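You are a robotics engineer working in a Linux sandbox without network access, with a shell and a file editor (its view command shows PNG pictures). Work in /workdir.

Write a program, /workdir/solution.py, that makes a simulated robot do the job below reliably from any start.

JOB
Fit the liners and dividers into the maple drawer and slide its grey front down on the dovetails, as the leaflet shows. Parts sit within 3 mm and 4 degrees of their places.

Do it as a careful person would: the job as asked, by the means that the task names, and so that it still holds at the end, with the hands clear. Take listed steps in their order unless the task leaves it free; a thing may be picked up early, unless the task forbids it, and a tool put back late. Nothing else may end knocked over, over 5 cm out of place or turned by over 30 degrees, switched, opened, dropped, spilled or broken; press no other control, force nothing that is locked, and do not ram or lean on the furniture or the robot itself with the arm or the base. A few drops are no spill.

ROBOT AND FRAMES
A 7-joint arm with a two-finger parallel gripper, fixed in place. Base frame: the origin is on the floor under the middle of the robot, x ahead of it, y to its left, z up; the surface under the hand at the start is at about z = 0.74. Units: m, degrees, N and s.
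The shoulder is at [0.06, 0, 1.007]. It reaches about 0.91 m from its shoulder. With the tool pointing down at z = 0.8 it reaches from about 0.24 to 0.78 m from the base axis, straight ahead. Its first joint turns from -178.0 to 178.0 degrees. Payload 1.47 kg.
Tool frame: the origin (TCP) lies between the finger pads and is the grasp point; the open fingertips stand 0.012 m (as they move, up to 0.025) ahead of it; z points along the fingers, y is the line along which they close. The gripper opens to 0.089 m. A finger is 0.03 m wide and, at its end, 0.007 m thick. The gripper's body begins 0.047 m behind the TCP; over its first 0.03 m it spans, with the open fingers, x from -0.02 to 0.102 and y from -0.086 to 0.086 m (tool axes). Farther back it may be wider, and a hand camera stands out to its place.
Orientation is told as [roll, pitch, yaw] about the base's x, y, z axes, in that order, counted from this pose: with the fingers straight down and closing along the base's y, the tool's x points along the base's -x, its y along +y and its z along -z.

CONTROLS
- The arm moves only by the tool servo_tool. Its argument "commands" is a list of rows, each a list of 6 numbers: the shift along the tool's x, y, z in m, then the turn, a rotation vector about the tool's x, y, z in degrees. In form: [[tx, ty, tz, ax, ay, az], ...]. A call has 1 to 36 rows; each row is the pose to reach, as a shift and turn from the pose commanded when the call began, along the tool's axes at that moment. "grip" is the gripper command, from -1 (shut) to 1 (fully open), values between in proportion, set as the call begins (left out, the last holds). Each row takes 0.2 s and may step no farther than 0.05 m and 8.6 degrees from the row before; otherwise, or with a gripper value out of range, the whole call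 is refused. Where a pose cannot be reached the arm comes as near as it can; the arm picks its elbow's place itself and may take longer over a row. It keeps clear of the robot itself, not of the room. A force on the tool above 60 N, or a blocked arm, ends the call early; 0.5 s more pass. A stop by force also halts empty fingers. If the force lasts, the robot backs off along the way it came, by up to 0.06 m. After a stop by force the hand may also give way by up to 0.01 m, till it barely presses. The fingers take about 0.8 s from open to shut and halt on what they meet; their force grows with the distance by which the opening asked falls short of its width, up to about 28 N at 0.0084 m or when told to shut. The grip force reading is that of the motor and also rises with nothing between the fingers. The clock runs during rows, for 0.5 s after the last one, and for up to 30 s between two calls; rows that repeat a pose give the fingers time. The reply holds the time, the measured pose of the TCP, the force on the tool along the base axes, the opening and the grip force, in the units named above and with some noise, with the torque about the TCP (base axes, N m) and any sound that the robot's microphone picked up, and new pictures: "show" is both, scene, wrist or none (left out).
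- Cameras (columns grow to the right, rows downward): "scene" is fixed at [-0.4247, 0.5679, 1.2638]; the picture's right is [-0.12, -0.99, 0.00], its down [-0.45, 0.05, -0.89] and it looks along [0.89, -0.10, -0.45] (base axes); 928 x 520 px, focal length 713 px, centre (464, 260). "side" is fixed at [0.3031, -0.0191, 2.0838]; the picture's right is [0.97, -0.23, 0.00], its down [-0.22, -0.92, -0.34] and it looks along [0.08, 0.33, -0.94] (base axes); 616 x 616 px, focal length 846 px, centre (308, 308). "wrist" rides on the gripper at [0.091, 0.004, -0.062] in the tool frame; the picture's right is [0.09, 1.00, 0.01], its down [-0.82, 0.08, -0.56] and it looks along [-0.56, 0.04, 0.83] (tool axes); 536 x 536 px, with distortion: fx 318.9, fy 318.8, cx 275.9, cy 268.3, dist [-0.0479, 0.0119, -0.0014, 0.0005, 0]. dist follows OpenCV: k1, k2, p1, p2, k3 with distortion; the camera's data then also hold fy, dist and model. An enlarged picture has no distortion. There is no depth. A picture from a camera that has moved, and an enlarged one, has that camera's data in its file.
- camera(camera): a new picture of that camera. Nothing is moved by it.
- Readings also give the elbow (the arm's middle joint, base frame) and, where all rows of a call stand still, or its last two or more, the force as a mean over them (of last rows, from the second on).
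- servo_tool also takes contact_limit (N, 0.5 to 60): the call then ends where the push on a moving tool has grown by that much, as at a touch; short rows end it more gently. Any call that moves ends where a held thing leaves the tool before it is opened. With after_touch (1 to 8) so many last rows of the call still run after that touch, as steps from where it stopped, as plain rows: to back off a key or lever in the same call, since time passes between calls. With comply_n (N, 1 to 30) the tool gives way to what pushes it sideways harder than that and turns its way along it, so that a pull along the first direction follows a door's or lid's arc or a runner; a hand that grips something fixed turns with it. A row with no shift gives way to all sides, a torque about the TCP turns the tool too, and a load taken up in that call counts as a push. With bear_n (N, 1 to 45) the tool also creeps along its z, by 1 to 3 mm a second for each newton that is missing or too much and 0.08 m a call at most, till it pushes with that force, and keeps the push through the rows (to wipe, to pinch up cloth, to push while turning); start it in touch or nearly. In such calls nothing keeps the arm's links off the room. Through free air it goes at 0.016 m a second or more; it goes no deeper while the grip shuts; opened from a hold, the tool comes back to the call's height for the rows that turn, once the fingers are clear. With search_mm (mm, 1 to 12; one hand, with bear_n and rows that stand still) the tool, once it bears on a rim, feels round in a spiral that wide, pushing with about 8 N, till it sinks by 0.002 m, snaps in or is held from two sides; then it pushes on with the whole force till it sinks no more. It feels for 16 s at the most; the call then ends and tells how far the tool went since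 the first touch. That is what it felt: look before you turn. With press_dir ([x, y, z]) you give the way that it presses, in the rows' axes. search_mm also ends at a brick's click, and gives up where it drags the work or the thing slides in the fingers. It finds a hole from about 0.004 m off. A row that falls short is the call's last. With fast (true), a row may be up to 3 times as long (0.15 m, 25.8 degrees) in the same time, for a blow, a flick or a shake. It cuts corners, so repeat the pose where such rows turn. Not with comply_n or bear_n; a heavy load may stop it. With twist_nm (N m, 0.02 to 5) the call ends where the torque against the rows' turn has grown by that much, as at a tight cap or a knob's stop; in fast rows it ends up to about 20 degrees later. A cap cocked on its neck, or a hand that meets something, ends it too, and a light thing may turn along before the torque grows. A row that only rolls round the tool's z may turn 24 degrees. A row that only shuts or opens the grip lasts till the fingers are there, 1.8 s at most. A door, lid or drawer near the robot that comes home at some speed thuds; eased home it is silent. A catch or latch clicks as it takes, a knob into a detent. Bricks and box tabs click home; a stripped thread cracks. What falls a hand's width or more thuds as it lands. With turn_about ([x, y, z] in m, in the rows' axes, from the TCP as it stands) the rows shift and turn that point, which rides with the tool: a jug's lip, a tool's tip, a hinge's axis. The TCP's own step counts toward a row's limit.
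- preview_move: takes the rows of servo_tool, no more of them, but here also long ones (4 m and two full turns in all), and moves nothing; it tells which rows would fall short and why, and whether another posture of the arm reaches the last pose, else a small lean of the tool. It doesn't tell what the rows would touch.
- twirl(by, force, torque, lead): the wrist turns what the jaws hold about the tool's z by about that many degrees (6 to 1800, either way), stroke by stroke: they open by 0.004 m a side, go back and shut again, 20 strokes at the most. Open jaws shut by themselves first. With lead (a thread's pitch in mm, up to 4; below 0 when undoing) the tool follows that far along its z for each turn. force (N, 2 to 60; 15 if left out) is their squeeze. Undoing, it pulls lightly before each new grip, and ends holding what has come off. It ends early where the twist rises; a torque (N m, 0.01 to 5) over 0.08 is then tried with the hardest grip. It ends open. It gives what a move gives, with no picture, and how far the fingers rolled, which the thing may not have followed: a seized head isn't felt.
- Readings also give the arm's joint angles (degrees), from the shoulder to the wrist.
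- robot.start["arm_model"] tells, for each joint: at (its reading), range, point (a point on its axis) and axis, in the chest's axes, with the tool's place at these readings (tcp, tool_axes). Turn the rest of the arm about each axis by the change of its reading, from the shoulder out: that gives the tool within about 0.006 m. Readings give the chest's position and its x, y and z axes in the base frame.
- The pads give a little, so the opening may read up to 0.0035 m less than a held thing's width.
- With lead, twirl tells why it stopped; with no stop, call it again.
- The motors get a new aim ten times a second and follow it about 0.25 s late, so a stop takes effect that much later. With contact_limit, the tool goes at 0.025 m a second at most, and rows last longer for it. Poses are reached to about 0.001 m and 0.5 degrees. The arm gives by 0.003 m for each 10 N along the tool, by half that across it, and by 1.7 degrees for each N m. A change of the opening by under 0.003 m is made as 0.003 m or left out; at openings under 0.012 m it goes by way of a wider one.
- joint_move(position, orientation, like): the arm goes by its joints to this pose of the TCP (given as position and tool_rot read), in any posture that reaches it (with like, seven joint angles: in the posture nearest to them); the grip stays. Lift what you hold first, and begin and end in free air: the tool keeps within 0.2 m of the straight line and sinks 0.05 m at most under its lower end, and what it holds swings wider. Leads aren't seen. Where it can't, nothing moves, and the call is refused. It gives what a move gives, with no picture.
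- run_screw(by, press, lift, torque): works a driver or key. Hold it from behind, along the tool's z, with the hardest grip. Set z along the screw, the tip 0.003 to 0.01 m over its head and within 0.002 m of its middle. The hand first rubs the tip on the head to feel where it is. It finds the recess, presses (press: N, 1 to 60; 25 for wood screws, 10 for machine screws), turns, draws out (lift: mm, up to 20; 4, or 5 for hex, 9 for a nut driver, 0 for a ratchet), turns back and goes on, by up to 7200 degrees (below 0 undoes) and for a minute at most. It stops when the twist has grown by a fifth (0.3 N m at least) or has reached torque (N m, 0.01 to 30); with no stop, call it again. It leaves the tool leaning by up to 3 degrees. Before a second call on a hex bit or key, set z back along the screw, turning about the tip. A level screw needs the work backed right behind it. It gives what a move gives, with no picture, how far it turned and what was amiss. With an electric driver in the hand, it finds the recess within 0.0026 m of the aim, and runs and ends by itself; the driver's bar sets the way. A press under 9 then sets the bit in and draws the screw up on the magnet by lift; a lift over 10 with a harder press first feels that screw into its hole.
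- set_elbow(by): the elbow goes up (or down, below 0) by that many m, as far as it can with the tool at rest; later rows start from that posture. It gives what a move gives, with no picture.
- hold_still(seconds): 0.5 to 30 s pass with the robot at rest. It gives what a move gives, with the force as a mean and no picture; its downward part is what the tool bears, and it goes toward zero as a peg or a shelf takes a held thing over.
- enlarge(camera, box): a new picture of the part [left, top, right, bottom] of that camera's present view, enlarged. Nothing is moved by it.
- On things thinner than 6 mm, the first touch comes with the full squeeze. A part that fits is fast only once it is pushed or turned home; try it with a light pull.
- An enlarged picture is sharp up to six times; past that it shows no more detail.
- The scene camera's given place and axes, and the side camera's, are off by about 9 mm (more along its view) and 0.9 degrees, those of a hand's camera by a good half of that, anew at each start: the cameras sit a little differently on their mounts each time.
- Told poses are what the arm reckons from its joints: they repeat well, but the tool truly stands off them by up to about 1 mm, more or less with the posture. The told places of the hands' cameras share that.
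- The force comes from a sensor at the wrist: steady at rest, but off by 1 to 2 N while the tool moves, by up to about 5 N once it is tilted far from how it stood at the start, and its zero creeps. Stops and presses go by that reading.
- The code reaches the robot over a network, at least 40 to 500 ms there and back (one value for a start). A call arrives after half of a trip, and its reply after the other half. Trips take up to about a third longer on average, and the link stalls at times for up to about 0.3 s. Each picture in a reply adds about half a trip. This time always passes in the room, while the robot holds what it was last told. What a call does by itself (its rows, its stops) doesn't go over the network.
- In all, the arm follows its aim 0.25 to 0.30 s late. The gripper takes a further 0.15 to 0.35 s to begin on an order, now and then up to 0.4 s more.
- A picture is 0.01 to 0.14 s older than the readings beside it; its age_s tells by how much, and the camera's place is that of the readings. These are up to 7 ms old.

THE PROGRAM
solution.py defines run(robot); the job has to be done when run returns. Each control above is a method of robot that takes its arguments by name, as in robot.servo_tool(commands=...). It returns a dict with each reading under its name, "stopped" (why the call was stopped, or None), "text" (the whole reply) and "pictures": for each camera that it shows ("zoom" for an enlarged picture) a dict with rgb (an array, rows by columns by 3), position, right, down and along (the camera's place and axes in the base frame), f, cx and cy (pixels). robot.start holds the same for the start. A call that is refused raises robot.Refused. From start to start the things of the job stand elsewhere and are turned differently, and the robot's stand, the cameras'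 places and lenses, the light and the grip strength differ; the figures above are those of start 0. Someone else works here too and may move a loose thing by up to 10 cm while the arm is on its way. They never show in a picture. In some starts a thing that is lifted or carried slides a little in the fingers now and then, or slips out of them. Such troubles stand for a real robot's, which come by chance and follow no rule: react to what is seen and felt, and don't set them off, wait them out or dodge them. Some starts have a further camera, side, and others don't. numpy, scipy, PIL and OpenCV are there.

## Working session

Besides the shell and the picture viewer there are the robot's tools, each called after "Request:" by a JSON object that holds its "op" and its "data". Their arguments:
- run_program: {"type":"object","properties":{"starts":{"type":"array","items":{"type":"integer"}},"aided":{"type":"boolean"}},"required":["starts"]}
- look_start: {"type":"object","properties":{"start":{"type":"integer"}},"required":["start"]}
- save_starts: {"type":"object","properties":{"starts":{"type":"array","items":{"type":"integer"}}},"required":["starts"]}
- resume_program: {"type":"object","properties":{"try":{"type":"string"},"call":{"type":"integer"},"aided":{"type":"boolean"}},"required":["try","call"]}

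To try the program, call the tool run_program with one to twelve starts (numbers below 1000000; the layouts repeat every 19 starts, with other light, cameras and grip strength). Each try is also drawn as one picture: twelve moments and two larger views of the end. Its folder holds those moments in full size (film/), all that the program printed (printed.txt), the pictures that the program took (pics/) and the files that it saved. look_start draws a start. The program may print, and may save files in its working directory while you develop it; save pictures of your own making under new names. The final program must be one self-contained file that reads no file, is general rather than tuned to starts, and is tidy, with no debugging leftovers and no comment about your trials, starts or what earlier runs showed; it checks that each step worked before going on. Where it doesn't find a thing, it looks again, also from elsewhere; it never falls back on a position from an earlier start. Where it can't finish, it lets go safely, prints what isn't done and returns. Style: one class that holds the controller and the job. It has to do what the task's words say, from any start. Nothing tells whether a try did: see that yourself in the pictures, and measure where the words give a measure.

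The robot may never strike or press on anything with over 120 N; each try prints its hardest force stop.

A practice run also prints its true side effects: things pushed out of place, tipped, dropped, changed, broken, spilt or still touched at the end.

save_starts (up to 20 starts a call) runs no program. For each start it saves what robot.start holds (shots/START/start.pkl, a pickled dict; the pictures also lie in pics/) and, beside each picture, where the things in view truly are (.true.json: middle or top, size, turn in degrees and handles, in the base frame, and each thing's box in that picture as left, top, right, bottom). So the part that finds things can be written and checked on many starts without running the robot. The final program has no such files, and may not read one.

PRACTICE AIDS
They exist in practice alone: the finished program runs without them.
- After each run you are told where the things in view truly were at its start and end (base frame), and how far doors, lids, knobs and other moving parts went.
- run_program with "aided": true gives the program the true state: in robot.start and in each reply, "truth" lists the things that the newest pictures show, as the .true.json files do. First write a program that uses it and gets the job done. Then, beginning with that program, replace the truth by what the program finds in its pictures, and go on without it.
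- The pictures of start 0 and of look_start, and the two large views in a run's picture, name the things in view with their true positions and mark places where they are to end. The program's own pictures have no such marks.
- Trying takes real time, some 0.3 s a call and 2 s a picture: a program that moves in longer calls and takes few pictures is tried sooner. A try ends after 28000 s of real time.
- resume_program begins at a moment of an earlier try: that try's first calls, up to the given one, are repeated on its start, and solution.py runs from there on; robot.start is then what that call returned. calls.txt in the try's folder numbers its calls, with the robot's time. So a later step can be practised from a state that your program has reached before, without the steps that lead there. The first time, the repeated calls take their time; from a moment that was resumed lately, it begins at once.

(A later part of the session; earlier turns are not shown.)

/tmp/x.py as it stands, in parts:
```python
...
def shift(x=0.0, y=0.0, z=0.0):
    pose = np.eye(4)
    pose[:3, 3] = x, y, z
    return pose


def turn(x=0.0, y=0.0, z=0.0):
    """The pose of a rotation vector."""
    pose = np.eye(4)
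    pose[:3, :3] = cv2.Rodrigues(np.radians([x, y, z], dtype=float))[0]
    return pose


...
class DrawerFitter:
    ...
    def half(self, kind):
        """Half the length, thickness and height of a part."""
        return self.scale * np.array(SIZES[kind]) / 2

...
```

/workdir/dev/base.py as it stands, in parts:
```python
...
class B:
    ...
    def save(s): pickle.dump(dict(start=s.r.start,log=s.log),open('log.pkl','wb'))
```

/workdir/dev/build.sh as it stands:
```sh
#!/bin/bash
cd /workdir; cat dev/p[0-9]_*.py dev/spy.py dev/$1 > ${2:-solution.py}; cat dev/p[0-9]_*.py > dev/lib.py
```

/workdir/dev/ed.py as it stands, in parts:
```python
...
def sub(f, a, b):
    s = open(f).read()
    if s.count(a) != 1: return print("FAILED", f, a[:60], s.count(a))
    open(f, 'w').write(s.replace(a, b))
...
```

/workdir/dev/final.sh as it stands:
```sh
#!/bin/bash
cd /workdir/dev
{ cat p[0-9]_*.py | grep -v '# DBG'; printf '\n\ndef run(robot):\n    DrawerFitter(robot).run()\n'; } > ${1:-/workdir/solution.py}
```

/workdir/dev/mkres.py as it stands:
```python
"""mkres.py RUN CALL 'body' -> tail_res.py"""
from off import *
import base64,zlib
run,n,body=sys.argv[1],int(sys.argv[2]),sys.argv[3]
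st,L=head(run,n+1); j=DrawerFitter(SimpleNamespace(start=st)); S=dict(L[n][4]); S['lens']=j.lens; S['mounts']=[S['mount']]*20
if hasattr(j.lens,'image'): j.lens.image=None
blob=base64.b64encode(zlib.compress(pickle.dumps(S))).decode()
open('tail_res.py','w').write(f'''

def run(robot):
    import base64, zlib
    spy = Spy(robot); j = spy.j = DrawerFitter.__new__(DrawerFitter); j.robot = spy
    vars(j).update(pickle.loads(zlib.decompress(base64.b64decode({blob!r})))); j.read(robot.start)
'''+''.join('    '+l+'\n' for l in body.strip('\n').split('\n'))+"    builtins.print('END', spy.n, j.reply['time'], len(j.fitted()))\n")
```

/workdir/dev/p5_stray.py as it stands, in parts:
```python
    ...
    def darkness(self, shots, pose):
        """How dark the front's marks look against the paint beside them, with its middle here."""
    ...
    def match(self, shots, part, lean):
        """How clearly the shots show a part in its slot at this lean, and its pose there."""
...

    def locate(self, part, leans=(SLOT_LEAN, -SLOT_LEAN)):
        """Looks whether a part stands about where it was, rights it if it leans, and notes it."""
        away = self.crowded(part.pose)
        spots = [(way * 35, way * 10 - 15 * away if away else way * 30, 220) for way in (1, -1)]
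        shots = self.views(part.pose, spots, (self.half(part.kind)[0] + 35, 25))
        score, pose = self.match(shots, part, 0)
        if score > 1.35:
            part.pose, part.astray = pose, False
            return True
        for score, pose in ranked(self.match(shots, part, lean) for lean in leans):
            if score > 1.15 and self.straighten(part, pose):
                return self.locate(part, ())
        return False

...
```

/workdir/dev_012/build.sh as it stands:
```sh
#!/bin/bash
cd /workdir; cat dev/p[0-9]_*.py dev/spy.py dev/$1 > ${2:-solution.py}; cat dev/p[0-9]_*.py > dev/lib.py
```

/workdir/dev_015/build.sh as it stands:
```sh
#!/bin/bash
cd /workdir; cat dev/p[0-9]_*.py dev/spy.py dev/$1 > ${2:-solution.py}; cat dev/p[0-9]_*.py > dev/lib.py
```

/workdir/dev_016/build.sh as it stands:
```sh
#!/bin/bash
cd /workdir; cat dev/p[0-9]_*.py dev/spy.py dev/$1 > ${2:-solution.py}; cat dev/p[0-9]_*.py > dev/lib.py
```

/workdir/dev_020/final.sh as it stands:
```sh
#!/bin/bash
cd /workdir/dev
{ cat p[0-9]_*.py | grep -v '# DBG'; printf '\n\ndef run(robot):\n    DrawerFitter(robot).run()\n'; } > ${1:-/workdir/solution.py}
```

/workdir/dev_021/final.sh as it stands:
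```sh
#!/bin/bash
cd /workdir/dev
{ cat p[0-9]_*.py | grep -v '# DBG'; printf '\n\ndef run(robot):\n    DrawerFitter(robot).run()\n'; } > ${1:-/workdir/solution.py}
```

```bash
cd /workdir/dev; sed -n '302,309p;318,338p' ../runs/037_start31/log.txt | cut -c1-150; sed -n '320,330p' ../runs/037_start28/log.txt | cut -c1-150; cat > e1_.py <<'E'
from ed import *
sub('p5_stray.py', '''    def locate(self, part, leans''', '''    def upside_down(self, shots, kind, top):
        """Whether a part with its top here is the front, and shows its sockets there."""
        middles = top @ shift(z=-self.half(kind)[2]) @ [turn(x=180), turn(y=180)]
        return kind == "front" and any(self.darkness(shots, middle) > 0.35 for middle in middles)

    def locate(self, part, leans''')
sub('p5_stray.py', '''        score, pose = self.match(shots, part, 0)
''', '''        score, pose = self.match(shots, part, 0)
        if self.upside_down(shots, part.kind, pose):
            return False
''')
E
python3 e1_.py; ./build.sh tail_run.py /tmp/x.py; sed -n '484,492p' ../runs/037_start28/calls.txt | cut -c1-120; sed -n '446,452p' ../runs/037_start31/calls.txt | cut -c1-120
```

```text
CARRY width 50.0 to [ -7. 343.   3.] 0
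     z 35.1 4 [-1.62 -0.54 -1.73] [ 0.01 -0.03  0.03]
     z 35.0 3 [-1.24 -0.54 -1.33] [-0.   -0.03  0.03]
     z 35.0 2 [-1.37  0.09 -1.2 ] [-0.05 -0.05  0.04]
     z 34.9 1 [-3.47  0.37 -2.66] [-0.1  -0.09  0.03]
 set down [ 0.25  0.32 26.93]
CARRIED ([-6.0, 366.0, -9.0], 90)
STOOD True call 469
CARRY width 50.0 to [ -7. 343.   3.] 0
     z 28.9 4 [-0.26  0.09  0.05] [0.01 0.03 0.01]
     z 29.1 3 [-0.28  0.11  0.02] [0.02 0.04 0.01]
     z 29.1 2 [-0.26  0.1  -0.01] [0.01 0.01 0.  ]
     z 28.3 1 [-0.3   0.01  0.03] [0.01 0.04 0.  ]
     z 28.3 0 [-0.29  0.05 -0.02] [0.01 0.04 0.  ]
     z 24.5 4 [-0.4   0.21  0.21] [ 0.03  0.08 -0.  ]
     z 25.0 3 [-0.41  0.06 -0.01] [-0.    0.08  0.02]
     z 24.3 2 [-0.39  0.13 -0.16] [0.04 0.06 0.01]
     z 24.3 1 [-0.32  0.13 -0.12] [0.05 0.07 0.01]
     z 24.0 0 [-0.31  0.15 -0.13] [0.04 0.05 0.01]
     z 17.5 4 [-0.21 -0.03 -0.06] [0.   0.07 0.  ]
     z 17.6 3 [-0.24 -0.02 -0.07] [-0.01  0.06  0.  ]
     z 17.3 2 [-0.17 -0.06 -0.05] [-0.01  0.05  0.  ]
     z 17.3 1 [-0.14 -0.07 -0.08] [-0.01  0.05  0.  ]
     z 16.2 0 [ 0.51  0.09 -0.59] [0.02 0.02 0.05]
     z 9.1 4 [ 1.73  0.45 -1.31] [0.01 0.22 0.06]
     z 9.1 3 [ 0.98 -0.04 -1.32] [0.05 0.09 0.07]
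     z 9.1 2 [ 2.96 -0.55 -1.7 ] [0.   0.11 0.03]
 set down [0.48 0.18 1.08]
CARRIED ([-8.0, 328.0, -9.0], 90)
CARRY width 50.0 to [ -1. 323.   2.] 0
     z 22.8 0 [ 0.18 -0.26 -0.16] [-0.02 -0.03 -0.01]
     z 9.5 4 [ 0.53 -0.06 -0.94] [-0.04  0.03 -0.04]
     z 9.3 3 [ 1.11 -0.38 -2.02] [ 0.04  0.1  -0.05]
     z 9.3 2 [ 1.58 -0.07 -2.22] [0.13 0.11 0.04]
     z 9.2 1 [ 1.92 -0.35 -3.09] [0.18 0.17 0.09]
 set down [0.71 0.01 1.22]
CARRIED ([-1.0, 323.0, 5.0], 180)
STOOD True call 485
inspect [-0.07 -0.18 -0.  ] 1.0
 locate 0 [ 0.97  0.06  0.87 -0.22] 0.57 0.98
484 1168.8 s camera
485 1169.1 s camera
486 1171.7 s joint_move
487 1172.8 s servo_tool
488 1173.2 s enlarge
489 1176.4 s joint_move
490 1177.6 s servo_tool
491 1177.9 s enlarge
492 1179.7 s joint_move
446 1076.9 s camera
447 1077.1 s camera
448 1079.0 s servo_tool
449 1081.1 s joint_move
450 1083.4 s servo_tool
451 1086.1 s servo_tool
452 1087.5 s servo_tool
```

```bash
cd /workdir/dev; python3 mkres.py 037_start28 485 "$(cat /tmp/body.txt)" && ./build.sh tail_res.py && cd .. && python3 -c "import solution"
```

```text
(no output)
```

Request:
{"op": "resume_program", "data": {"try": "037_start28", "call": 485, "aided": true}}

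```text
start 28: the program ran to its end; ended at 1487 s after 164 calls; force stops 0; side effects: none; picture: runs/038_start28/film.png
truly, at the start (base frame, m): open drawer shell middle [0.453, 0.035, 0.767], turned 87.0 degrees; grey drawer front middle [0.474, 0.384, 0.793], turned -180.0 degrees; side liner middle [0.474, 0.324, 0.766], turned 0.0 degrees; end liner middle [0.475, -0.157, 0.766], turned 0.0 degrees; side liner middle [0.474, 0.245, 0.766], turned 0.0 degrees; end liner middle [0.476, -0.276, 0.766], turned -180.0 degrees; long divider middle [0.474, 0.205, 0.766], turned 0.0 degrees; long divider middle [0.476, -0.197, 0.766], turned 0.0 degrees; long divider middle [0.474, 0.284, 0.766], turned 0.0 degrees; cross divider middle [0.476, -0.236, 0.766], turned -180.0 degrees; short divider middle [0.351, -0.325, 0.766], turned 0.0 degrees; short divider middle [0.435, -0.325, 0.766], turned 0.0 degrees; short divider middle [0.518, -0.325, 0.766], turned 0.0 degrees; short divider middle [0.602, -0.325, 0.766], turned 0.0 degrees; black lead plug middle [0.456, -0.44, 0.741], turned -61.0 degrees; drawer leaflet middle [0.734, -0.036, 0.868], turned -84.0 degrees
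truly, at the end (base frame, m): open drawer shell middle [0.455, 0.035, 0.767], turned 87.0 degrees; grey drawer front middle [0.596, 0.027, 0.787], turned 87.0 degrees; side liner middle [0.457, 0.151, 0.77], turned 177.0 degrees; end liner middle [0.556, 0.029, 0.77], turned 87.0 degrees; side liner middle [0.444, -0.081, 0.77], turned -3.0 degrees; end liner middle [0.345, 0.041, 0.77], turned -93.0 degrees; long divider middle [0.454, 0.093, 0.77], turned 177.0 degrees; long divider middle [0.451, 0.035, 0.77], turned 177.0 degrees; long divider middle [0.448, -0.023, 0.77], turned 177.0 degrees; cross divider middle [0.399, 0.038, 0.77], turned -93.0 degrees; short divider middle [0.507, 0.12, 0.77], turned 87.0 degrees; short divider middle [0.453, 0.064, 0.77], turned 86.0 degrees; short divider middle [0.501, 0.003, 0.77], turned 87.0 degrees; short divider middle [0.446, -0.052, 0.77], turned -94.0 degrees; drawer leaflet middle [0.734, -0.036, 0.868], turned -84.0 degrees
LIFTED width 50.0 ([-1.0, 323.0, 60.0], 180) to [-23.   0.  31.] 90 lean 45
LETGO ([-22.0, 1.0, 34.0], 90)
CARRIED ([-21.0, 1.0, 34.0], 90)
LIFTED width 50.0 ([-22.0, 2.0, 89.0], 90) to [ -1. 323.   2.] 0 lean 45
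LETGO ([-0.0, 323.0, 5.0], 0)
CARRIED ([-1.0, 322.0, 5.0], 0)
LETGO ([123.0, -7.0, -1.0], 1)
END 164 1486.2 13
```

```bash
cd /workdir; dev/final.sh && cp solution.py final_039.py && mkdir -p dev_039 && cp dev/p[0-9]_*.py dev_039/ && awk 'length>100' solution.py | wc -l; grep -n "DBG\|traceback\|pickle\|open(\|truth\|sys\." solution.py; grep -n "print(" solution.py; python3 -c "import solution"; python3 -m pyflakes solution.py 2>&1 | head; wc -l solution.py
```

```text
0
1887:                print(f"Starting over with the {steps[0][0]}: {error}.")
1903:            print(f"Stopped: {error}.")
1904:            print("Not fitted:", ", ".join(step[0] for step in self.steps_left()))
python3.13: No module named pyflakes
1910 solution.py
```

Request:
{"op": "run_program", "data": {"starts": [97,98,99,100,101,102,103,104,105,106,107,108]}}

```text
start 97: the program ran to its end; ended at 1148 s after 546 calls; force stops 0; side effects: none; picture: runs/039_start97/film.png
truly, at the start (base frame, m): open drawer shell middle [0.36, 0.17, 0.763], turned 17.0 degrees; grey drawer front middle [0.326, 0.522, 0.788], turned -168.0 degrees; side liner middle [0.361, 0.355, 0.762], turned 12.0 degrees; end liner middle [0.345, 0.428, 0.762], turned 12.0 degrees; side liner middle [0.337, 0.465, 0.762], turned 12.0 degrees; end liner middle [0.353, 0.391, 0.762], turned 12.0 degrees; long divider middle [0.436, -0.008, 0.762], turned 12.0 degrees; long divider middle [0.444, -0.044, 0.762], turned 12.0 degrees; long divider middle [0.452, -0.081, 0.762], turned 12.0 degrees; cross divider middle [0.459, -0.118, 0.762], turned 12.0 degrees; short divider middle [0.352, -0.189, 0.762], turned 12.0 degrees; short divider middle [0.43, -0.172, 0.762], turned 12.0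 degrees; short divider middle [0.509, -0.156, 0.762], turned 12.0 degrees; short divider middle [0.587, -0.14, 0.762], turned 12.0 degrees; drawer leaflet middle [0.677, 0.193, 0.865], turned -77.0 degrees
truly, at the end (base frame, m): open drawer shell middle [0.357, 0.17, 0.763], turned 18.0 degrees; grey drawer front middle [0.398, 0.042, 0.782], turned 18.0 degrees; side liner middle [0.25, 0.14, 0.766], turned -72.0 degrees; end liner middle [0.326, 0.27, 0.766], turned -162.0 degrees; side liner middle [0.462, 0.208, 0.766], turned 108.0 degrees; end liner middle [0.387, 0.078, 0.766], turned 18.0 degrees; long divider middle [0.41, 0.191, 0.766], turned 108.0 degrees; long divider middle [0.357, 0.175, 0.766], turned 108.0 degrees; long divider middle [0.304, 0.158, 0.766], turned 108.0 degrees; cross divider middle [0.342, 0.221, 0.766], turned 18.0 degrees; short divider middle [0.451, 0.153, 0.766], turned -162.0 degrees; short divider middle [0.383, 0.183, 0.766], turned -163.0 degrees; short divider middle [0.346, 0.12, 0.766], turned 18.0 degrees; short divider middle [0.278, 0.149, 0.766], turned -161.0 degrees; drawer leaflet middle [0.677, 0.193, 0.865], turned -77.0 degrees
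Starting over with the long divider: it slipped out of the fingers.

start 98: the program ran to its end; ended at 1010 s after 434 calls; force stops 0; side effects: none; picture: runs/039_start98/film.png
truly, at the start (base frame, m): open drawer shell middle [0.411, 0.283, 0.767], turned 99.0 degrees; grey drawer front middle [0.36, 0.619, 0.792], turned -165.0 degrees; side liner middle [0.376, 0.562, 0.766], turned 15.0 degrees; end liner middle [0.53, -0.015, 0.766], turned -165.0 degrees; side liner middle [0.386, 0.525, 0.766], turned -165.0 degrees; end liner middle [0.5, 0.096, 0.766], turned -165.0 degrees; long divider middle [0.405, 0.451, 0.766], turned -165.0 degrees; long divider middle [0.395, 0.488, 0.766], turned -165.0 degrees; long divider middle [0.51, 0.059, 0.766], turned 15.0 degrees; cross divider middle [0.52, 0.022, 0.766], turned -165.0 degrees; short divider middle [0.425, -0.093, 0.766], turned 15.0 degrees; short divider middle [0.503, -0.072, 0.766], turned 15.0 degrees; short divider middle [0.582, -0.051, 0.766], turned 15.0 degrees; short divider middle [0.656, -0.031, 0.766], turned 17.0 degrees
truly, at the end (base frame, m): open drawer shell middle [0.41, 0.282, 0.767], turned 99.0 degrees; grey drawer front middle [0.547, 0.303, 0.786], turned 99.0 degrees; side liner middle [0.389, 0.393, 0.769], turned -171.0 degrees; end liner middle [0.305, 0.266, 0.769], turned -81.0 degrees; side liner middle [0.423, 0.169, 0.769], turned 9.0 degrees; end liner middle [0.508, 0.296, 0.769], turned 99.0 degrees; long divider middle [0.415, 0.225, 0.769], turned -172.0 degrees; long divider middle [0.406, 0.281, 0.769], turned -172.0 degrees; long divider middle [0.398, 0.337, 0.769], turned -172.0 degrees; cross divider middle [0.357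, 0.274, 0.769], turned -81.0 degrees; short divider middle [0.443, 0.372, 0.769], turned -81.0 degrees; short divider middle [0.402, 0.31, 0.769], turned 99.0 degrees; short divider middle [0.46, 0.261, 0.769], turned 99.0 degrees; short divider middle [0.419, 0.198, 0.769], turned 99.0 degrees; drawer leaflet middle [0.703, 0.412, 0.868], turned -76.0 degrees

start 99: the program ran to its end; ended at 971 s after 417 calls; force stops 0; side effects: none; picture: runs/039_start99/film.png
truly, at the start (base frame, m): open drawer shell middle [0.357, 0.48, 0.774], turned -29.0 degrees; grey drawer front middle [0.081, 0.7, 0.8], turned -123.0 degrees; side liner middle [0.222, 0.598, 0.773], turned 56.0 degrees; end liner middle [0.158, 0.641, 0.773], turned 56.0 degrees; side liner middle [0.19, 0.62, 0.773], turned 56.0 degrees; end liner middle [0.126, 0.662, 0.773], turned 56.0 degrees; long divider middle [0.528, 0.395, 0.773], turned 56.0 degrees; long divider middle [0.56, 0.374, 0.773], turned 56.0 degrees; long divider middle [0.592, 0.353, 0.773], turned 56.0 degrees; cross divider middle [0.624, 0.331, 0.773], turned 56.0 degrees; short divider middle [0.596, 0.204, 0.773], turned 56.0 degrees; short divider middle [0.641, 0.272, 0.773], turned 56.0 degrees; short divider middle [0.686, 0.339, 0.773], turned 56.0 degrees; short divider middle [0.731, 0.407, 0.773], turned 56.0 degrees
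truly, at the end (base frame, m): open drawer shell middle [0.356, 0.479, 0.774], turned -29.0 degrees; grey drawer front middle [0.29, 0.359, 0.794], turned -29.0 degrees; side liner middle [0.259, 0.537, 0.777], turned -119.0 degrees; end liner middle [0.308, 0.393, 0.777], turned -29.0 degrees; side liner middle [0.457, 0.428, 0.777], turned 61.0 degrees; end liner middle [0.407, 0.572, 0.777], turned 151.0 degrees; long divider middle [0.309, 0.51, 0.777], turned 61.0 degrees; long divider middle [0.358, 0.483, 0.777], turned 61.0 degrees; long divider middle [0.408, 0.456, 0.777], turned 61.0 degrees; cross divider middle [0.382, 0.527, 0.777], turned -29.0 degrees; short divider middle [0.309, 0.453, 0.777], turned 151.0 degrees; short divider middle [0.284, 0.524, 0.777], turned 151.0 degrees; short divider middle [0.384, 0.469, 0.777], turned -29.0 degrees; short divider middle [0.409, 0.399, 0.777], turned -29.0 degrees; drawer leaflet middle [0.585, 0.682, 0.876], turned -30.0 degrees

start 100: the program ran to its end; ended at 1635 s after 741 calls; force stops 0; side effects: none; picture: runs/039_start100/film.png
truly, at the start (base frame, m): open drawer shell middle [0.416, 0.03, 0.773], turned -84.0 degrees; grey drawer front middle [0.413, 0.393, 0.797], turned -172.0 degrees; side liner middle [0.436, 0.226, 0.772], turned 8.0 degrees; end liner middle [0.426, 0.299, 0.772], turned 8.0 degrees; side liner middle [0.431, 0.262, 0.772], turned 8.0 degrees; end liner middle [0.421, 0.336, 0.772], turned 8.0 degrees; long divider middle [0.485, -0.143, 0.772], turned 8.0 degrees; long divider middle [0.49, -0.18, 0.772], turned 8.0 degrees; long divider middle [0.495, -0.217, 0.772], turned 8.0 degrees; cross divider middle [0.5, -0.254, 0.772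], turned 8.0 degrees; short divider middle [0.389, -0.316, 0.772], turned 8.0 degrees; short divider middle [0.468, -0.305, 0.772], turned 8.0 degrees; short divider middle [0.546, -0.294, 0.772], turned 8.0 degrees; short divider middle [0.618, -0.284, 0.772], turned 7.0 degrees; black lead middle [0.449, -0.469, 0.745]; black lead plug middle [0.558, -0.429, 0.749], turned -92.0 degrees
truly, at the end (base frame, m): open drawer shell middle [0.414, 0.032, 0.773], turned -84.0 degrees; grey drawer front middle [0.282, 0.018, 0.792], turned -84.0 degrees; side liner middle [0.43, -0.076, 0.775], turned 6.0 degrees; end liner middle [0.32, 0.022, 0.775], turned -84.0 degrees; side liner middle [0.407, 0.142, 0.775], turned -174.0 degrees; end liner middle [0.517, 0.043, 0.775], turned 96.0 degrees; long divider middle [0.425, -0.022, 0.775], turned 6.0 degrees; long divider middle [0.412, 0.087, 0.775], turned 6.0 degrees; long divider middle [0.419, 0.033, 0.775], turned 6.0 degrees; cross divider middle [0.467, 0.038, 0.775], turned -84.0 degrees; short divider middle [0.38, -0.054, 0.775], turned 96.0 degrees; short divider middle [0.422, 0.005, 0.775], turned -84.0 degrees; short divider middle [0.368, 0.055, 0.775], turned 97.0 degrees; short divider middle [0.41, 0.114, 0.775], turned 96.0 degrees; drawer leaflet middle [0.704, 0.107, 0.875], turned -79.0 degrees
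Starting over with the side liner: it slipped out of the fingers.
Starting over with the side liner: something lay in the fingers' way.
Starting over with the side liner: something lay in the fingers' way.

start 101: the program ran to its end; ended at 1025 s after 470 calls; force stops 0; side effects: none; picture: runs/039_start101/film.png
truly, at the start (base frame, m): open drawer shell middle [0.412, -0.026, 0.771], turned 174.0 degrees; grey drawer front middle [0.504, 0.334, 0.796], turned 169.0 degrees; side liner middle [0.469, 0.161, 0.77], turned -11.0 degrees; end liner middle [0.492, 0.275, 0.77], turned -11.0 degrees; side liner middle [0.484, 0.237, 0.77], turned 169.0 degrees; end liner middle [0.374, -0.311, 0.77], turned -11.0 degrees; long divider middle [0.397, -0.197, 0.77], turned -11.0 degrees; long divider middle [0.389, -0.235, 0.77], turned -11.0 degrees; long divider middle [0.382, -0.273, 0.77], turned -11.0 degrees; cross divider middle [0.477, 0.199, 0.77], turned 169.0 degrees; short divider middle [0.244, -0.334, 0.77], turned -11.0 degrees; short divider middle [0.324, -0.35, 0.77], turned -11.0 degrees; short divider middle [0.405, -0.367, 0.77], turned -11.0 degrees; short divider middle [0.497, -0.385, 0.77], turned -13.0 degrees
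truly, at the end (base frame, m): open drawer shell middle [0.412, -0.026, 0.771], turned 175.0 degrees; grey drawer front middle [0.425, 0.113, 0.79], turned 175.0 degrees; side liner middle [0.525, -0.04, 0.773], turned 85.0 degrees; end liner middle [0.402, -0.133, 0.773], turned -6.0 degrees; side liner middle [0.298, -0.019, 0.773], turned -95.0 degrees; end liner middle [0.422, 0.073, 0.773], turned 175.0 degrees; long divider middle [0.355, -0.024, 0.773], turned -96.0 degrees; long divider middle [0.412, -0.029, 0.773], turned -95.0 degrees; long divider middle [0.469, -0.035, 0.773], turned -96.0 degrees; cross divider middle [0.407, -0.08, 0.773], turned 174.0 degrees; short divider middle [0.332, 0.029, 0.773], turned -6.0 degrees; short divider middle [0.384, -0.027, 0.773], turned -5.0 degrees; short divider middle [0.445, 0.018, 0.773], turned -5.0 degrees; short divider middle [0.497, -0.038, 0.773], turned -5.0 degrees; drawer leaflet middle [0.679, -0.031, 0.872], turned -102.0 degrees; black lead plug middle [0.325, -0.417, 0.745], turned -79.0 degrees
Starting over with the long divider: it slipped out of the fingers.

start 102: the program ran to its end; ended at 924 s after 398 calls; force stops 0; side effects: none; picture: runs/039_start102/film.png
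truly, at the start (base frame, m): open drawer shell middle [0.484, 0.008, 0.779], turned -111.0 degrees; grey drawer front middle [0.538, 0.369, 0.805], turned 171.0 degrees; side liner middle [0.51, 0.198, 0.778], turned -9.0 degrees; end liner middle [0.523, 0.274, 0.778], turned -9.0 degrees; side liner middle [0.516, 0.236, 0.778], turned -9.0 degrees; end liner middle [0.529, 0.311, 0.778], turned -9.0 degrees; long divider middle [0.451, -0.165, 0.778], turned -9.0 degrees; long divider middle [0.445, -0.202, 0.778], turned -9.0 degrees; long divider middle [0.439, -0.24, 0.778], turned -9.0 degrees; cross divider middle [0.433, -0.278, 0.778], turned -9.0 degrees; short divider middle [0.305, -0.305, 0.778], turned -9.0 degrees; short divider middle [0.385, -0.318, 0.778], turned -9.0 degrees; short divider middle [0.465, -0.331, 0.778], turned -9.0 degrees; short divider middle [0.539, -0.344, 0.778], turned -10.0 degrees; drawer leaflet middle [0.732, -0.153, 0.881], turned -97.0 degrees
truly, at the end (base frame, m): open drawer shell middle [0.485, 0.006, 0.779], turned -111.0 degrees; grey drawer front middle [0.356, 0.054, 0.799], turned -111.0 degrees; side liner middle [0.529, 0.109, 0.782], turned 159.0 degrees; end liner middle [0.393, 0.04, 0.782], turned -111.0 degrees; side liner middle [0.449, -0.101, 0.782], turned -21.0 degrees; end liner middle [0.584, -0.032, 0.782], turned 69.0 degrees; long divider middle [0.509, 0.056, 0.782], turned -21.0 degrees; long divider middle [0.489, 0.004, 0.782], turned -21.0 degrees; long divider middle [0.469, -0.049, 0.782], turned -21.0 degrees; cross divider middle [0.536, -0.013, 0.782], turned 69.0 degrees; short divider middle [0.413, -0.058, 0.782], turned -111.0 degrees; short divider middle [0.48,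 -0.022, 0.782], turned 69.0 degrees; short divider middle [0.453, 0.047, 0.782], turned 69.0 degrees; short divider middle [0.519, 0.083, 0.782], turned 70.0 degrees; drawer leaflet middle [0.732, -0.153, 0.881], turned -97.0 degrees; black lead plug middle [0.422, -0.441, 0.755], turned -98.0 degrees

start 103: the program ran to its end; ended at 1227 s after 506 calls; force stops 0; side effects: none; picture: runs/039_start103/film.png
truly, at the start (base frame, m): open drawer shell middle [0.339, 0.402, 0.778], turned 50.0 degrees; grey drawer front middle [0.181, 0.737, 0.798], turned 38.0 degrees; side liner middle [0.235, 0.539, 0.778], turned 38.0 degrees; end liner middle [0.189, 0.599, 0.778], turned 38.0 degrees; side liner middle [0.165, 0.629, 0.778], turned 38.0 degrees; end liner middle [0.212, 0.569, 0.778], turned 38.0 degrees; long divider middle [0.461, 0.248, 0.778], turned 38.0 degrees; long divider middle [0.485, 0.218, 0.778], turned 38.0 degrees; long divider middle [0.508, 0.188, 0.778], turned 38.0 degrees; cross divider middle [0.531, 0.158, 0.778], turned 38.0 degrees; short divider middle [0.465, 0.047, 0.778], turned 38.0 degrees; short divider middle [0.529, 0.096, 0.778], turned 38.0 degrees; short divider middle [0.599, 0.151, 0.778], turned 38.0 degrees; short divider middle [0.656, 0.195, 0.778], turned 38.0 degrees; drawer leaflet middle [0.541, 0.592, 0.881], turned -54.0 degrees
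truly, at the end (base frame, m): open drawer shell middle [0.339, 0.402, 0.778], turned 50.0 degrees; grey drawer front middle [0.443, 0.316, 0.798], turned 50.0 degrees; side liner middle [0.264, 0.319, 0.781], turned -40.0 degrees; end liner middle [0.259, 0.47, 0.781], turned -130.0 degrees; side liner middle [0.407, 0.491, 0.781], turned 140.0 degrees; end liner middle [0.414, 0.34, 0.781], turned 50.0 degrees; long divider middle [0.3, 0.363, 0.781], turned 140.0 degrees; long divider middle [0.336, 0.406, 0.781], turned 140.0 degrees; long divider middle [0.372, 0.449, 0.781], turned 140.0 degrees; cross divider middle [0.298, 0.437, 0.781], turned 50.0 degrees; short divider middle [0.428, 0.438, 0.781], turned -130.0 degrees; short divider middle [0.355, 0.427, 0.781], turned 50.0 degrees; short divider middle [0.356, 0.353, 0.781], turned 50.0 degrees; short divider middle [0.282, 0.34, 0.781], turned 50.0 degrees; drawer leaflet middle [0.541, 0.592, 0.881], turned -54.0 degrees

start 104: the program ran to its end; ended at 1523 s after 663 calls; force stops 0; side effects: none; picture: runs/039_start104/film.png
truly, at the start (base frame, m): open drawer shell middle [0.453, 0.035, 0.767], turned 87.0 degrees; grey drawer front middle [0.474, 0.385, 0.793], turned -180.0 degrees; side liner middle [0.474, 0.324, 0.766], turned 0.0 degrees; end liner middle [0.476, -0.157, 0.766], turned 0.0 degrees; side liner middle [0.474, 0.245, 0.766], turned 0.0 degrees; end liner middle [0.476, -0.275, 0.766], turned -180.0 degrees; long divider middle [0.474, 0.205, 0.766], turned 0.0 degrees; long divider middle [0.476, -0.196, 0.766], turned 0.0 degrees; long divider middle [0.474, 0.284, 0.766], turned 0.0 degrees; cross divider middle [0.476, -0.236,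 0.766], turned -180.0 degrees; short divider middle [0.351, -0.325, 0.766], turned 0.0 degrees; short divider middle [0.435, -0.325, 0.766], turned 0.0 degrees; short divider middle [0.519, -0.325, 0.766], turned 0.0 degrees; short divider middle [0.603, -0.324, 0.766], turned 0.0 degrees; drawer leaflet middle [0.734, -0.036, 0.868], turned -84.0 degrees
truly, at the end (base frame, m): open drawer shell middle [0.453, 0.036, 0.767], turned 87.0 degrees; grey drawer front middle [0.595, 0.028, 0.787], turned 87.0 degrees; side liner middle [0.455, 0.152, 0.77], turned 177.0 degrees; end liner middle [0.554, 0.031, 0.77], turned 87.0 degrees; side liner middle [0.443, -0.08, 0.77], turned -3.0 degrees; end liner middle [0.343, 0.041, 0.77], turned -93.0 degrees; long divider middle [0.452, 0.094, 0.77], turned 177.0 degrees; long divider middle [0.449, 0.036, 0.77], turned 177.0 degrees; long divider middle [0.446, -0.022, 0.77], turned 177.0 degrees; cross divider middle [0.398, 0.038, 0.77], turned -93.0 degrees; short divider middle [0.505, 0.121, 0.77], turned 87.0 degrees; short divider middle [0.451, 0.064, 0.77], turned 87.0 degrees; short divider middle [0.499, 0.005, 0.77], turned 87.0 degrees; short divider middle [0.444, -0.051, 0.77], turned -93.0 degrees; drawer leaflet middle [0.734, -0.036, 0.868], turned -84.0 degrees
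Starting over with the long divider: it slipped out of the fingers.
Starting over with the short divider: it slipped out of the fingers.

start 105: the program ran to its end; ended at 1028 s after 441 calls; force stops 0; side effects: none; picture: runs/039_start105/film.png
truly, at the start (base frame, m): open drawer shell middle [0.447, 0.253, 0.778], turned 98.0 degrees; grey drawer front middle [0.436, 0.597, 0.803], turned -167.0 degrees; side liner middle [0.476, 0.426, 0.777], turned 13.0 degrees; end liner middle [0.468, 0.464, 0.777], turned 13.0 degrees; side liner middle [0.56, 0.07, 0.777], turned -167.0 degrees; end liner middle [0.587, -0.043, 0.777], turned -167.0 degrees; long divider middle [0.459, 0.502, 0.777], turned -167.0 degrees; long divider middle [0.45, 0.539, 0.777], turned -167.0 degrees; long divider middle [0.578, -0.005, 0.777], turned 13.0 degrees; cross divider middle [0.569, 0.033, 0.777], turned 13.0 degrees; short divider middle [0.479, -0.118, 0.777], turned 13.0 degrees; short divider middle [0.555, -0.099, 0.777], turned 12.0 degrees; short divider middle [0.639, -0.08, 0.777], turned 13.0 degrees; short divider middle [0.719, -0.061, 0.777], turned 13.0 degrees; black lead middle [0.538, -0.205, 0.749]; black lead plug middle [0.652, -0.179, 0.753], turned -95.0 degrees
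truly, at the end (base frame, m): open drawer shell middle [0.447, 0.252, 0.778], turned 98.0 degrees; grey drawer front middle [0.584, 0.271, 0.798], turned 98.0 degrees; side liner middle [0.459, 0.139, 0.781], turned 8.0 degrees; end liner middle [0.545, 0.266, 0.781], turned 98.0 degrees; side liner middle [0.428, 0.365, 0.781], turned -172.0 degrees; end liner middle [0.34, 0.238, 0.781], turned -82.0 degrees; long divider middle [0.451, 0.196, 0.781], turned -172.0 degrees; long divider middle [0.435, 0.309, 0.781], turned -172.0 degrees; long divider middle [0.443, 0.253, 0.781], turned -172.0 degrees; cross divider middle [0.393, 0.246, 0.781], turned 98.0 degrees; short divider middle [0.481, 0.344, 0.781], turned 98.0 degrees; short divider middle [0.439, 0.281, 0.781], turned 97.0 degrees; short divider middle [0.497, 0.232, 0.781], turned 99.0 degrees; short divider middle [0.455, 0.168, 0.781], turned 97.0 degrees; drawer leaflet middle [0.767, 0.308, 0.879], turned -76.0 degrees

start 106: the program ran to its end; ended at 1191 s after 546 calls; force stops 0; side effects: none; picture: runs/039_start106/film.png
truly, at the start (base frame, m): open drawer shell middle [0.348, 0.308, 0.76], turned -46.0 degrees; grey drawer front middle [0.179, 0.591, 0.784], turned -143.0 degrees; side liner middle [0.281, 0.458, 0.759], turned 37.0 degrees; end liner middle [0.259, 0.487, 0.759], turned -143.0 degrees; side liner middle [0.531, 0.132, 0.759], turned -143.0 degrees; end liner middle [0.508, 0.162, 0.759], turned -143.0 degrees; long divider middle [0.236, 0.517, 0.759], turned 37.0 degrees; long divider middle [0.575, 0.074, 0.759], turned 37.0 degrees; long divider middle [0.553, 0.103, 0.759], turned 37.0 degrees; cross divider middle [0.214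, 0.546, 0.759], turned -143.0 degrees; short divider middle [0.515, -0.03, 0.759], turned 37.0 degrees; short divider middle [0.573, 0.013, 0.759], turned 37.0 degrees; short divider middle [0.635, 0.061, 0.759], turned 37.0 degrees; short divider middle [0.698, 0.109, 0.759], turned 37.0 degrees; black lead plug middle [0.71, -0.022, 0.736], turned -60.0 degrees; black lead middle [0.66, -0.118, 0.733]
truly, at the end (base frame, m): open drawer shell middle [0.349, 0.308, 0.76], turned -46.0 degrees; grey drawer front middle [0.253, 0.216, 0.779], turned -46.0 degrees; side liner middle [0.427, 0.233, 0.763], turned 44.0 degrees; end liner middle [0.423, 0.379, 0.763], turned 134.0 degrees; side liner middle [0.276, 0.39, 0.763], turned -136.0 degrees; end liner middle [0.281, 0.242, 0.763], turned -46.0 degrees; long divider middle [0.39, 0.271, 0.763], turned 44.0 degrees; long divider middle [0.353, 0.311, 0.763], turned 44.0 degrees; long divider middle [0.315, 0.35, 0.763], turned 44.0 degrees; cross divider middle [0.387, 0.344, 0.763], turned -46.0 degrees; short divider middle [0.374, 0.219, 0.763], turned -46.0 degrees; short divider middle [0.371, 0.292, 0.763], turned -47.0 degrees; short divider middle [0.299, 0.298, 0.763], turned 134.0 degrees; short divider middle [0.296, 0.37, 0.763], turned 134.0 degrees; drawer leaflet middle [0.583, 0.457, 0.863], turned -52.0 degrees

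start 107: the program ran to its end; ended at 1078 s after 438 calls; force stops 0; side effects: none; picture: runs/039_start107/film.png
truly, at the start (base frame, m): open drawer shell middle [0.399, 0.118, 0.766], turned -77.0 degrees; grey drawer front middle [0.33, 0.482, 0.793], turned -166.0 degrees; side liner middle [0.374, 0.307, 0.765], turned 14.0 degrees; end liner middle [0.364, 0.346, 0.765], turned -166.0 degrees; side liner middle [0.355, 0.384, 0.765], turned -166.0 degrees; end liner middle [0.345, 0.423, 0.765], turned 14.0 degrees; long divider middle [0.463, -0.043, 0.765], turned 14.0 degrees; long divider middle [0.473, -0.081, 0.765], turned 14.0 degrees; long divider middle [0.482, -0.12, 0.765], turned 14.0 degrees; cross divider middle [0.492, -0.158, 0.765], turned 14.0 degrees; short divider middle [0.382, -0.238, 0.765], turned 14.0 degrees; short divider middle [0.464, -0.217, 0.765], turned 14.0 degrees; short divider middle [0.546, -0.196, 0.765], turned 14.0 degrees; short divider middle [0.628, -0.175, 0.765], turned 14.0 degrees; drawer leaflet middle [0.69, 0.129, 0.867], turned -81.0 degrees
truly, at the end (base frame, m): open drawer shell middle [0.399, 0.119, 0.766], turned -77.0 degrees; grey drawer front middle [0.26, 0.087, 0.787], turned -77.0 degrees; side liner middle [0.428, 0.005, 0.769], turned 13.0 degrees; end liner middle [0.299, 0.097, 0.769], turned -77.0 degrees; side liner middle [0.378, 0.234, 0.769], turned -167.0 degrees; end liner middle [0.507, 0.143, 0.769], turned 103.0 degrees; long divider middle [0.415, 0.063, 0.769], turned 12.0 degrees; long divider middle [0.403, 0.12, 0.769], turned 12.0 degrees; long divider middle [0.391, 0.178, 0.769], turned 12.0 degrees; cross divider middle [0.454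, 0.131, 0.769], turned 102.0 degrees; short divider middle [0.371, 0.023, 0.769], turned -78.0 degrees; short divider middle [0.41, 0.091, 0.769], turned 102.0 degrees; short divider middle [0.347, 0.138, 0.769], turned -78.0 degrees; short divider middle [0.385, 0.206, 0.769], turned 102.0 degrees; drawer leaflet middle [0.69, 0.129, 0.867], turned -81.0 degrees

start 108: the program ran to its end; ended at 1162 s after 495 calls; force stops 0; side effects: none; picture: runs/039_start108/film.png
truly, at the start (base frame, m): open drawer shell middle [0.386, 0.232, 0.766], turned -143.0 degrees; grey drawer front middle [0.264, 0.55, 0.792], turned -149.0 degrees; side liner middle [0.576, 0.015, 0.765], turned -149.0 degrees; end liner middle [0.348, 0.395, 0.765], turned 31.0 degrees; side liner middle [0.536, 0.081, 0.765], turned 31.0 degrees; end liner middle [0.308, 0.461, 0.765], turned -149.0 degrees; long divider middle [0.328, 0.428, 0.765], turned 31.0 degrees; long divider middle [0.596, -0.018, 0.765], turned 31.0 degrees; long divider middle [0.556, 0.048, 0.765], turned -149.0 degrees; cross divider middle [0.285, 0.494, 0.765], turned -149.0 degrees; short divider middle [0.515, -0.123, 0.765], turned 31.0 degrees; short divider middle [0.586, -0.081, 0.765], turned 31.0 degrees; short divider middle [0.656, -0.038, 0.765], turned 31.0 degrees; short divider middle [0.727, 0.004, 0.765], turned 31.0 degrees
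truly, at the end (base frame, m): open drawer shell middle [0.386, 0.222, 0.766], turned -147.0 degrees; grey drawer front middle [0.311, 0.338, 0.786], turned -147.0 degrees; side liner middle [0.293, 0.156, 0.769], turned -57.0 degrees; end liner middle [0.445, 0.131, 0.769], turned 33.0 degrees; side liner middle [0.484, 0.28, 0.769], turned 123.0 degrees; end liner middle [0.332, 0.305, 0.769], turned -147.0 degrees; long divider middle [0.389, 0.218, 0.769], turned -57.0 degrees; long divider middle [0.34, 0.187, 0.769], turned -57.0 degrees; long divider middle [0.436, 0.249, 0.769], turned -57.0 degrees; cross divider middle [0.416, 0.176, 0.769], turned -147.0 degrees; short divider middle [0.289, 0.214, 0.769], turned 33.0 degrees; short divider middle [0.365, 0.202, 0.769], turned 32.0 degrees; short divider middle [0.385, 0.276, 0.769], turned 33.0 degrees; short divider middle [0.46, 0.264, 0.769], turned 33.0 degrees; drawer leaflet middle [0.613, 0.411, 0.868], turned -55.0 degrees
```

```bash
cd /workdir; cat dev/endcheck.py; python3 dev/endcheck.py <<'E'
97;763 782 766;357 170 18;398 42 18;250 140 -72;326 270 -162;462 208 108;387 78 18;410 191 108;357 175 108;304 158 108;342 221 18;451 153 -162;383 183 -163;346 120 18;278 149 -161
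98;767 786 769;410 282 99;547 303 99;389 393 -171;305 266 -81;423 169 9;508 296 99;415 225 -172;406 281 -172;398 337 -172;357 274 -81;443 372 -81;402 310 99;460 261 99;419 198 99
99;774 794 777;356 479 -29;290 359 -29;259 537 -119;308 393 -29;457 428 61;407 572 151;309 510 61;358 483 61;408 456 61;382 527 -29;309 453 151;284 524 151;384 469 -29;409 399 -29
100;773 792 775;414 32 -84;282 18 -84;430 -76 6;320 22 -84;407 142 -174;517 43 96;425 -22 6;412 87 6;419 33 6;467 38 -84;380 -54 96;422 5 -84;368 55 97;410 114 96
101;771 790 773;412 -26 175;425 113 175;525 -40 85;402 -133 -6;298 -19 -95;422 73 175;355 -24 -96;412 -29 -95;469 -35 -96;407 -80 174;332 29 -6;384 -27 -5;445 18 -5;497 -38 -5
102;779 799 782;485 6 -111;356 54 -111;529 109 159;393 40 -111;449 -101 -21;584 -32 69;509 56 -21;489 4 -21;469 -49 -21;536 -13 69;413 -58 -111;480 -22 69;453 47 69;519 83 70
103;778 798 781;339 402 50;443 316 50;264 319 -40;259 470 -130;407 491 140;414 340 50;300 363 140;336 406 140;372 449 140;298 437 50;428 438 -130;355 427 50;356 353 50;282 340 50
104;767 787 770;453 36 87;595 28 87;455 152 177;554 31 87;443 -80 -3;343 41 -93;452 94 177;449 36 177;446 -22 177;398 38 -93;505 121 87;451 64 87;499 5 87;444 -51 -93
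105;778 798 781;447 252 98;584 271 98;459 139 8;545 266 98;428 365 -172;340 238 -82;451 196 -172;435 309 -172;443 253 -172;393 246 98;481 344 98;439 281 97;497 232 99;455 168 97
106;760 779 763;349 308 -46;253 216 -46;427 233 44;423 379 134;276 390 -136;281 242 -46;390 271 44;353 311 44;315 350 44;387 344 -46;374 219 -46;371 292 -47;299 298 134;296 370 134
107;766 787 769;399 119 -77;260 87 -77;428 5 13;299 97 -77;378 234 -167;507 143 103;415 63 12;403 120 12;391 178 12;454 131 102;371 23 -78;410 91 102;347 138 -78;385 206 102
108;766 786 769;386 222 -147;311 338 -147;293 156 -57;445 131 33;484 280 123;332 305 -147;389 218 -57;340 187 -57;436 249 -57;416 176 -147;289 214 33;365 202 32;385 276 33;460 264 33
E
```

```text
import sys; sys.path.insert(0,'/workdir/dev')
from util import *
from lib import *
K=['front','side liner','end liner','side liner','end liner']+3*['long divider']+['cross divider']+4*['short divider']
for line in sys.stdin:
    n,z,*rest=line.strip().split(';'); n=int(n); zs,zf,zp=map(float,z.split()); R=np.array([r.split() for r in rest],float)
    s=max([t for t in things(n%19) if 'front' in t['name']][0]['size'])*1000/293
    best=None
    for dy in np.linspace(-.5,.5,11):
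        S=shift(R[0,0],R[0,1])@turn(z=R[0,2]+dy)@shift(0,4.4*s); used=set(); E=[]
        for k,(x,y,a) in zip(K,R[1:]):
            P=inv(S)@shift(x,y)@turn(z=a)@shift(0,13.6*s*(k=='front'))
            d,i=min((np.hypot(P[0,3]-st[1]*s,P[1,3]-st[2]*s),i) for i,st in enumerate(STEPS) if st[0]==k); used.add(i)
            da=wrap(heading(P[:3,0])-STEPS[i][3])
            if k in('cross divider','short divider'): da=wrap(2*da)/2
            E.append((d,abs(da)))
        E=np.array(E)
        if best is None or (E[:,0]**2).sum()<best[0]: best=((E[:,0]**2).sum(),E.max(0),len(used))
    print(n,'scale %.3f worst %.1f mm %.1f deg seats %d'%(s,*best[1],best[2]),'dz front %.1f boards %.1f'%(zf-zs-(101.3-61.5)/2*s, zp-zs-(61.5/2-3.5-24)*s))
97 scale 0.976 worst 2.1 mm 1.3 deg seats 13 dz front -0.4 boards -0.2
98 scale 0.997 worst 1.1 mm 0.6 deg seats 13 dz front -0.8 boards -1.2
99 scale 0.993 worst 1.2 mm 0.2 deg seats 13 dz front 0.2 boards -0.2
100 scale 0.962 worst 1.1 mm 0.9 deg seats 13 dz front -0.2 boards -1.1
101 scale 1.007 worst 1.6 mm 0.5 deg seats 13 dz front -1.0 boards -1.3
102 scale 0.990 worst 1.3 mm 0.6 deg seats 13 dz front 0.3 boards -0.2
103 scale 0.983 worst 1.6 mm 0.2 deg seats 13 dz front 0.4 boards -0.2
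104 scale 1.024 worst 1.7 mm 0.1 deg seats 13 dz front -0.4 boards -0.3
105 scale 1.003 worst 2.1 mm 1.1 deg seats 13 dz front 0.0 boards -0.3
106 scale 0.959 worst 1.1 mm 0.8 deg seats 13 dz front -0.1 boards -0.1
107 scale 1.034 worst 1.2 mm 0.5 deg seats 13 dz front 0.4 boards -0.4
108 scale 1.003 worst 1.0 mm 0.9 deg seats 13 dz front 0.0 boards -0.3
```

View /workdir/runs/039_start100/film.png

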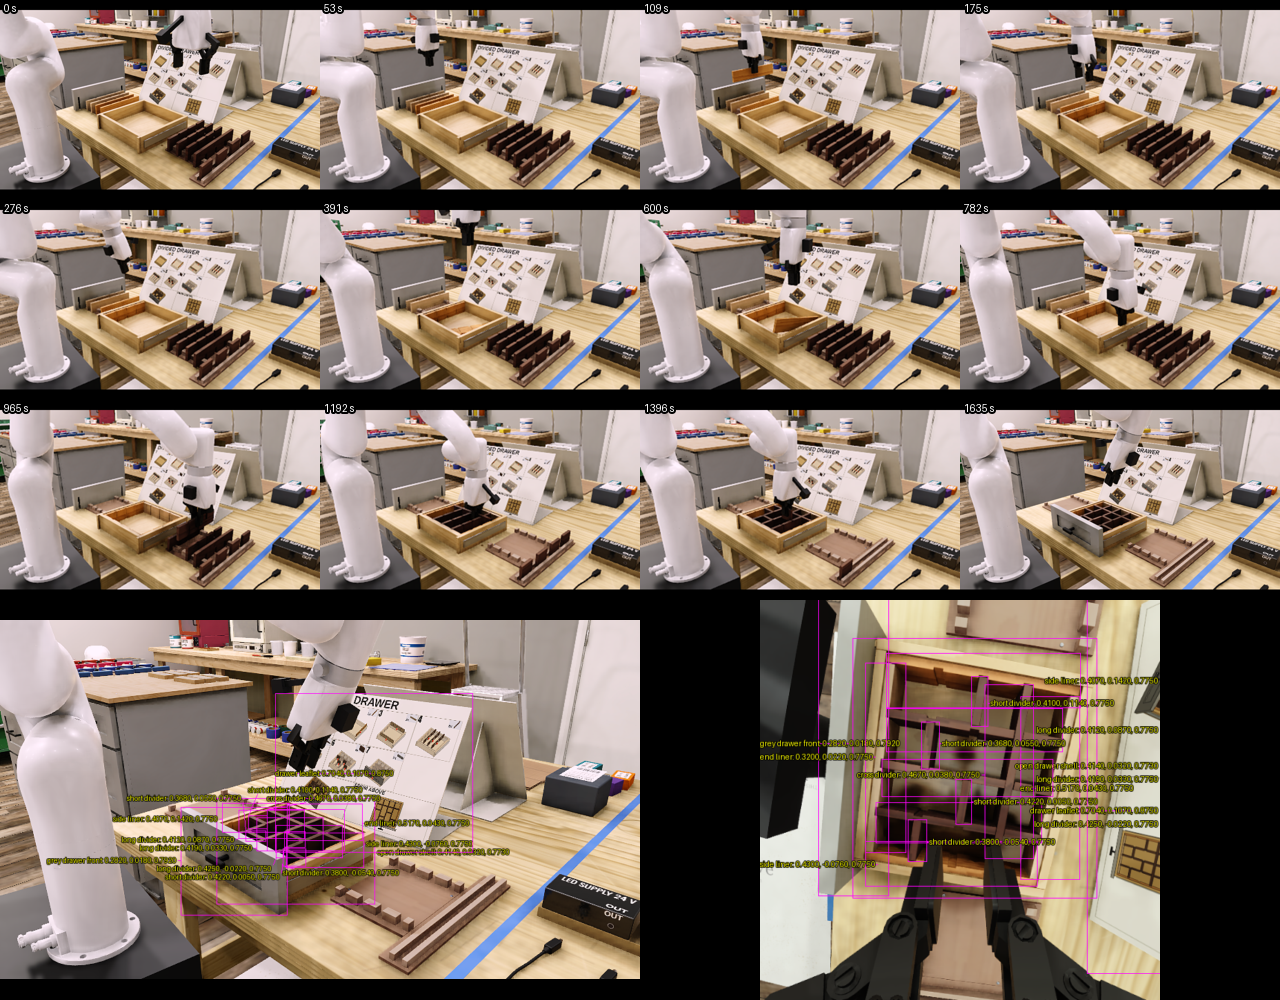

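```bash
cd /workdir; head -3 runs/039_start100/calls.txt; cat runs/039_*/calls.txt | sed -E 's/^[0-9]+ [0-9.]+ s //; s/[0-9.]+/N/g' | cut -c1-110 | sort | uniq -c | sort -rn | head -12; for d in runs/039_*; do echo -n "${d#*start}:$(grep -ci 'left the\|slip\|leaves' $d/calls.txt) "; done; echo; cmp solution.py final_039.py && cmp solution.py runs/039_start100/solution.py && echo same; grep -n "#" solution.py | cut -c1-130
```

```text
1 1.5 s servo_tool
2 5.2 s joint_move
3 6.3 s servo_tool
   4975 servo_tool
    822 joint_move
    298 enlarge
100:0 101:0 102:0 103:0 104:0 105:0 106:0 107:0 108:0 97:0 98:0 99:0 
same
24:# About how high the bench is.  It only guides the first look.
27:# The kit at scale 1.
29:RACK, POST = 6.0, 17.0  # Heights of a rack's plate, and of the posts on it.
30:SLOT_LEAN = 14.0  # About how far a part can tip in its slot.
42:HANDLE = (25.0, -30.5, -50.6)  # Half its length, and its y and z on the front.
43:# Dark spots about the front's middle, and the ways they face: its handle, and a dovetail's socket.
45:LEAFLET = (134.0, 420.0, 265.0)  # Depth from its foot to its ridge, width and height.
47:# Where a divider's notches may be, either way round, and whether in its top (1) or bottom (-1).
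50:# The shell and the racks as blocks that are mirrored in x and y: from and to x, from and to y, top.
58:# Height maps, and the number of directions and least contrast of a picture's straight edges.
62:# The leaflet's steps: the kind of part, and its x, y and heading in the shell.
73:# The hand.
76:# Half width, thickness, top and bottom of the boxes that enclose a finger.
78:# Low and high corners of the boxes that enclose the body with the camera, and the wrist.
80:# Carrying heights above the rim, and how far the fingers draw back from a hold.
82:SPARE = 15.0  # The least gap to the leaflet.
83:# Views round the shell: the camera's bearing, its place (outward, across, up) and its lean.
86:# The camera's places round a stray part.
282:        # The hand camera's told seat on the tool, and how its true seat differs.
288:        # The kit.  The headroom is what a part that is being stood up adds to its height.
292:        # The held part's pose in the tool's frame, its width between the fingers, and its size.
295:    # Moving
436:    # Seeing
654:    # Finding the kit
883:    # Going about
957:    # Watching the drawer
1021:    # Taking a part
1132:    # Fitting a part
1265:    # Finding a part that has gone astray
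1522:    # Standing a stray part up again
1812:    # The job
```

```bash
cd /workdir; python3 - <<'E'
from PIL import Image
import glob
fs=sorted(glob.glob('runs/039_*/film.png'),key=lambda f:int(f.split('start')[1].split('/')[0]))
W=Image.new('RGB',(4*400,3*225))
for i,f in enumerate(fs):
    im=Image.open(f).convert('RGB').crop((0,620,640,980)).resize((400,225))
    W.paste(im,(400*(i%4),225*(i//4)))
W.save('/tmp/ends039.png')
E
```

```text
(no output)
```

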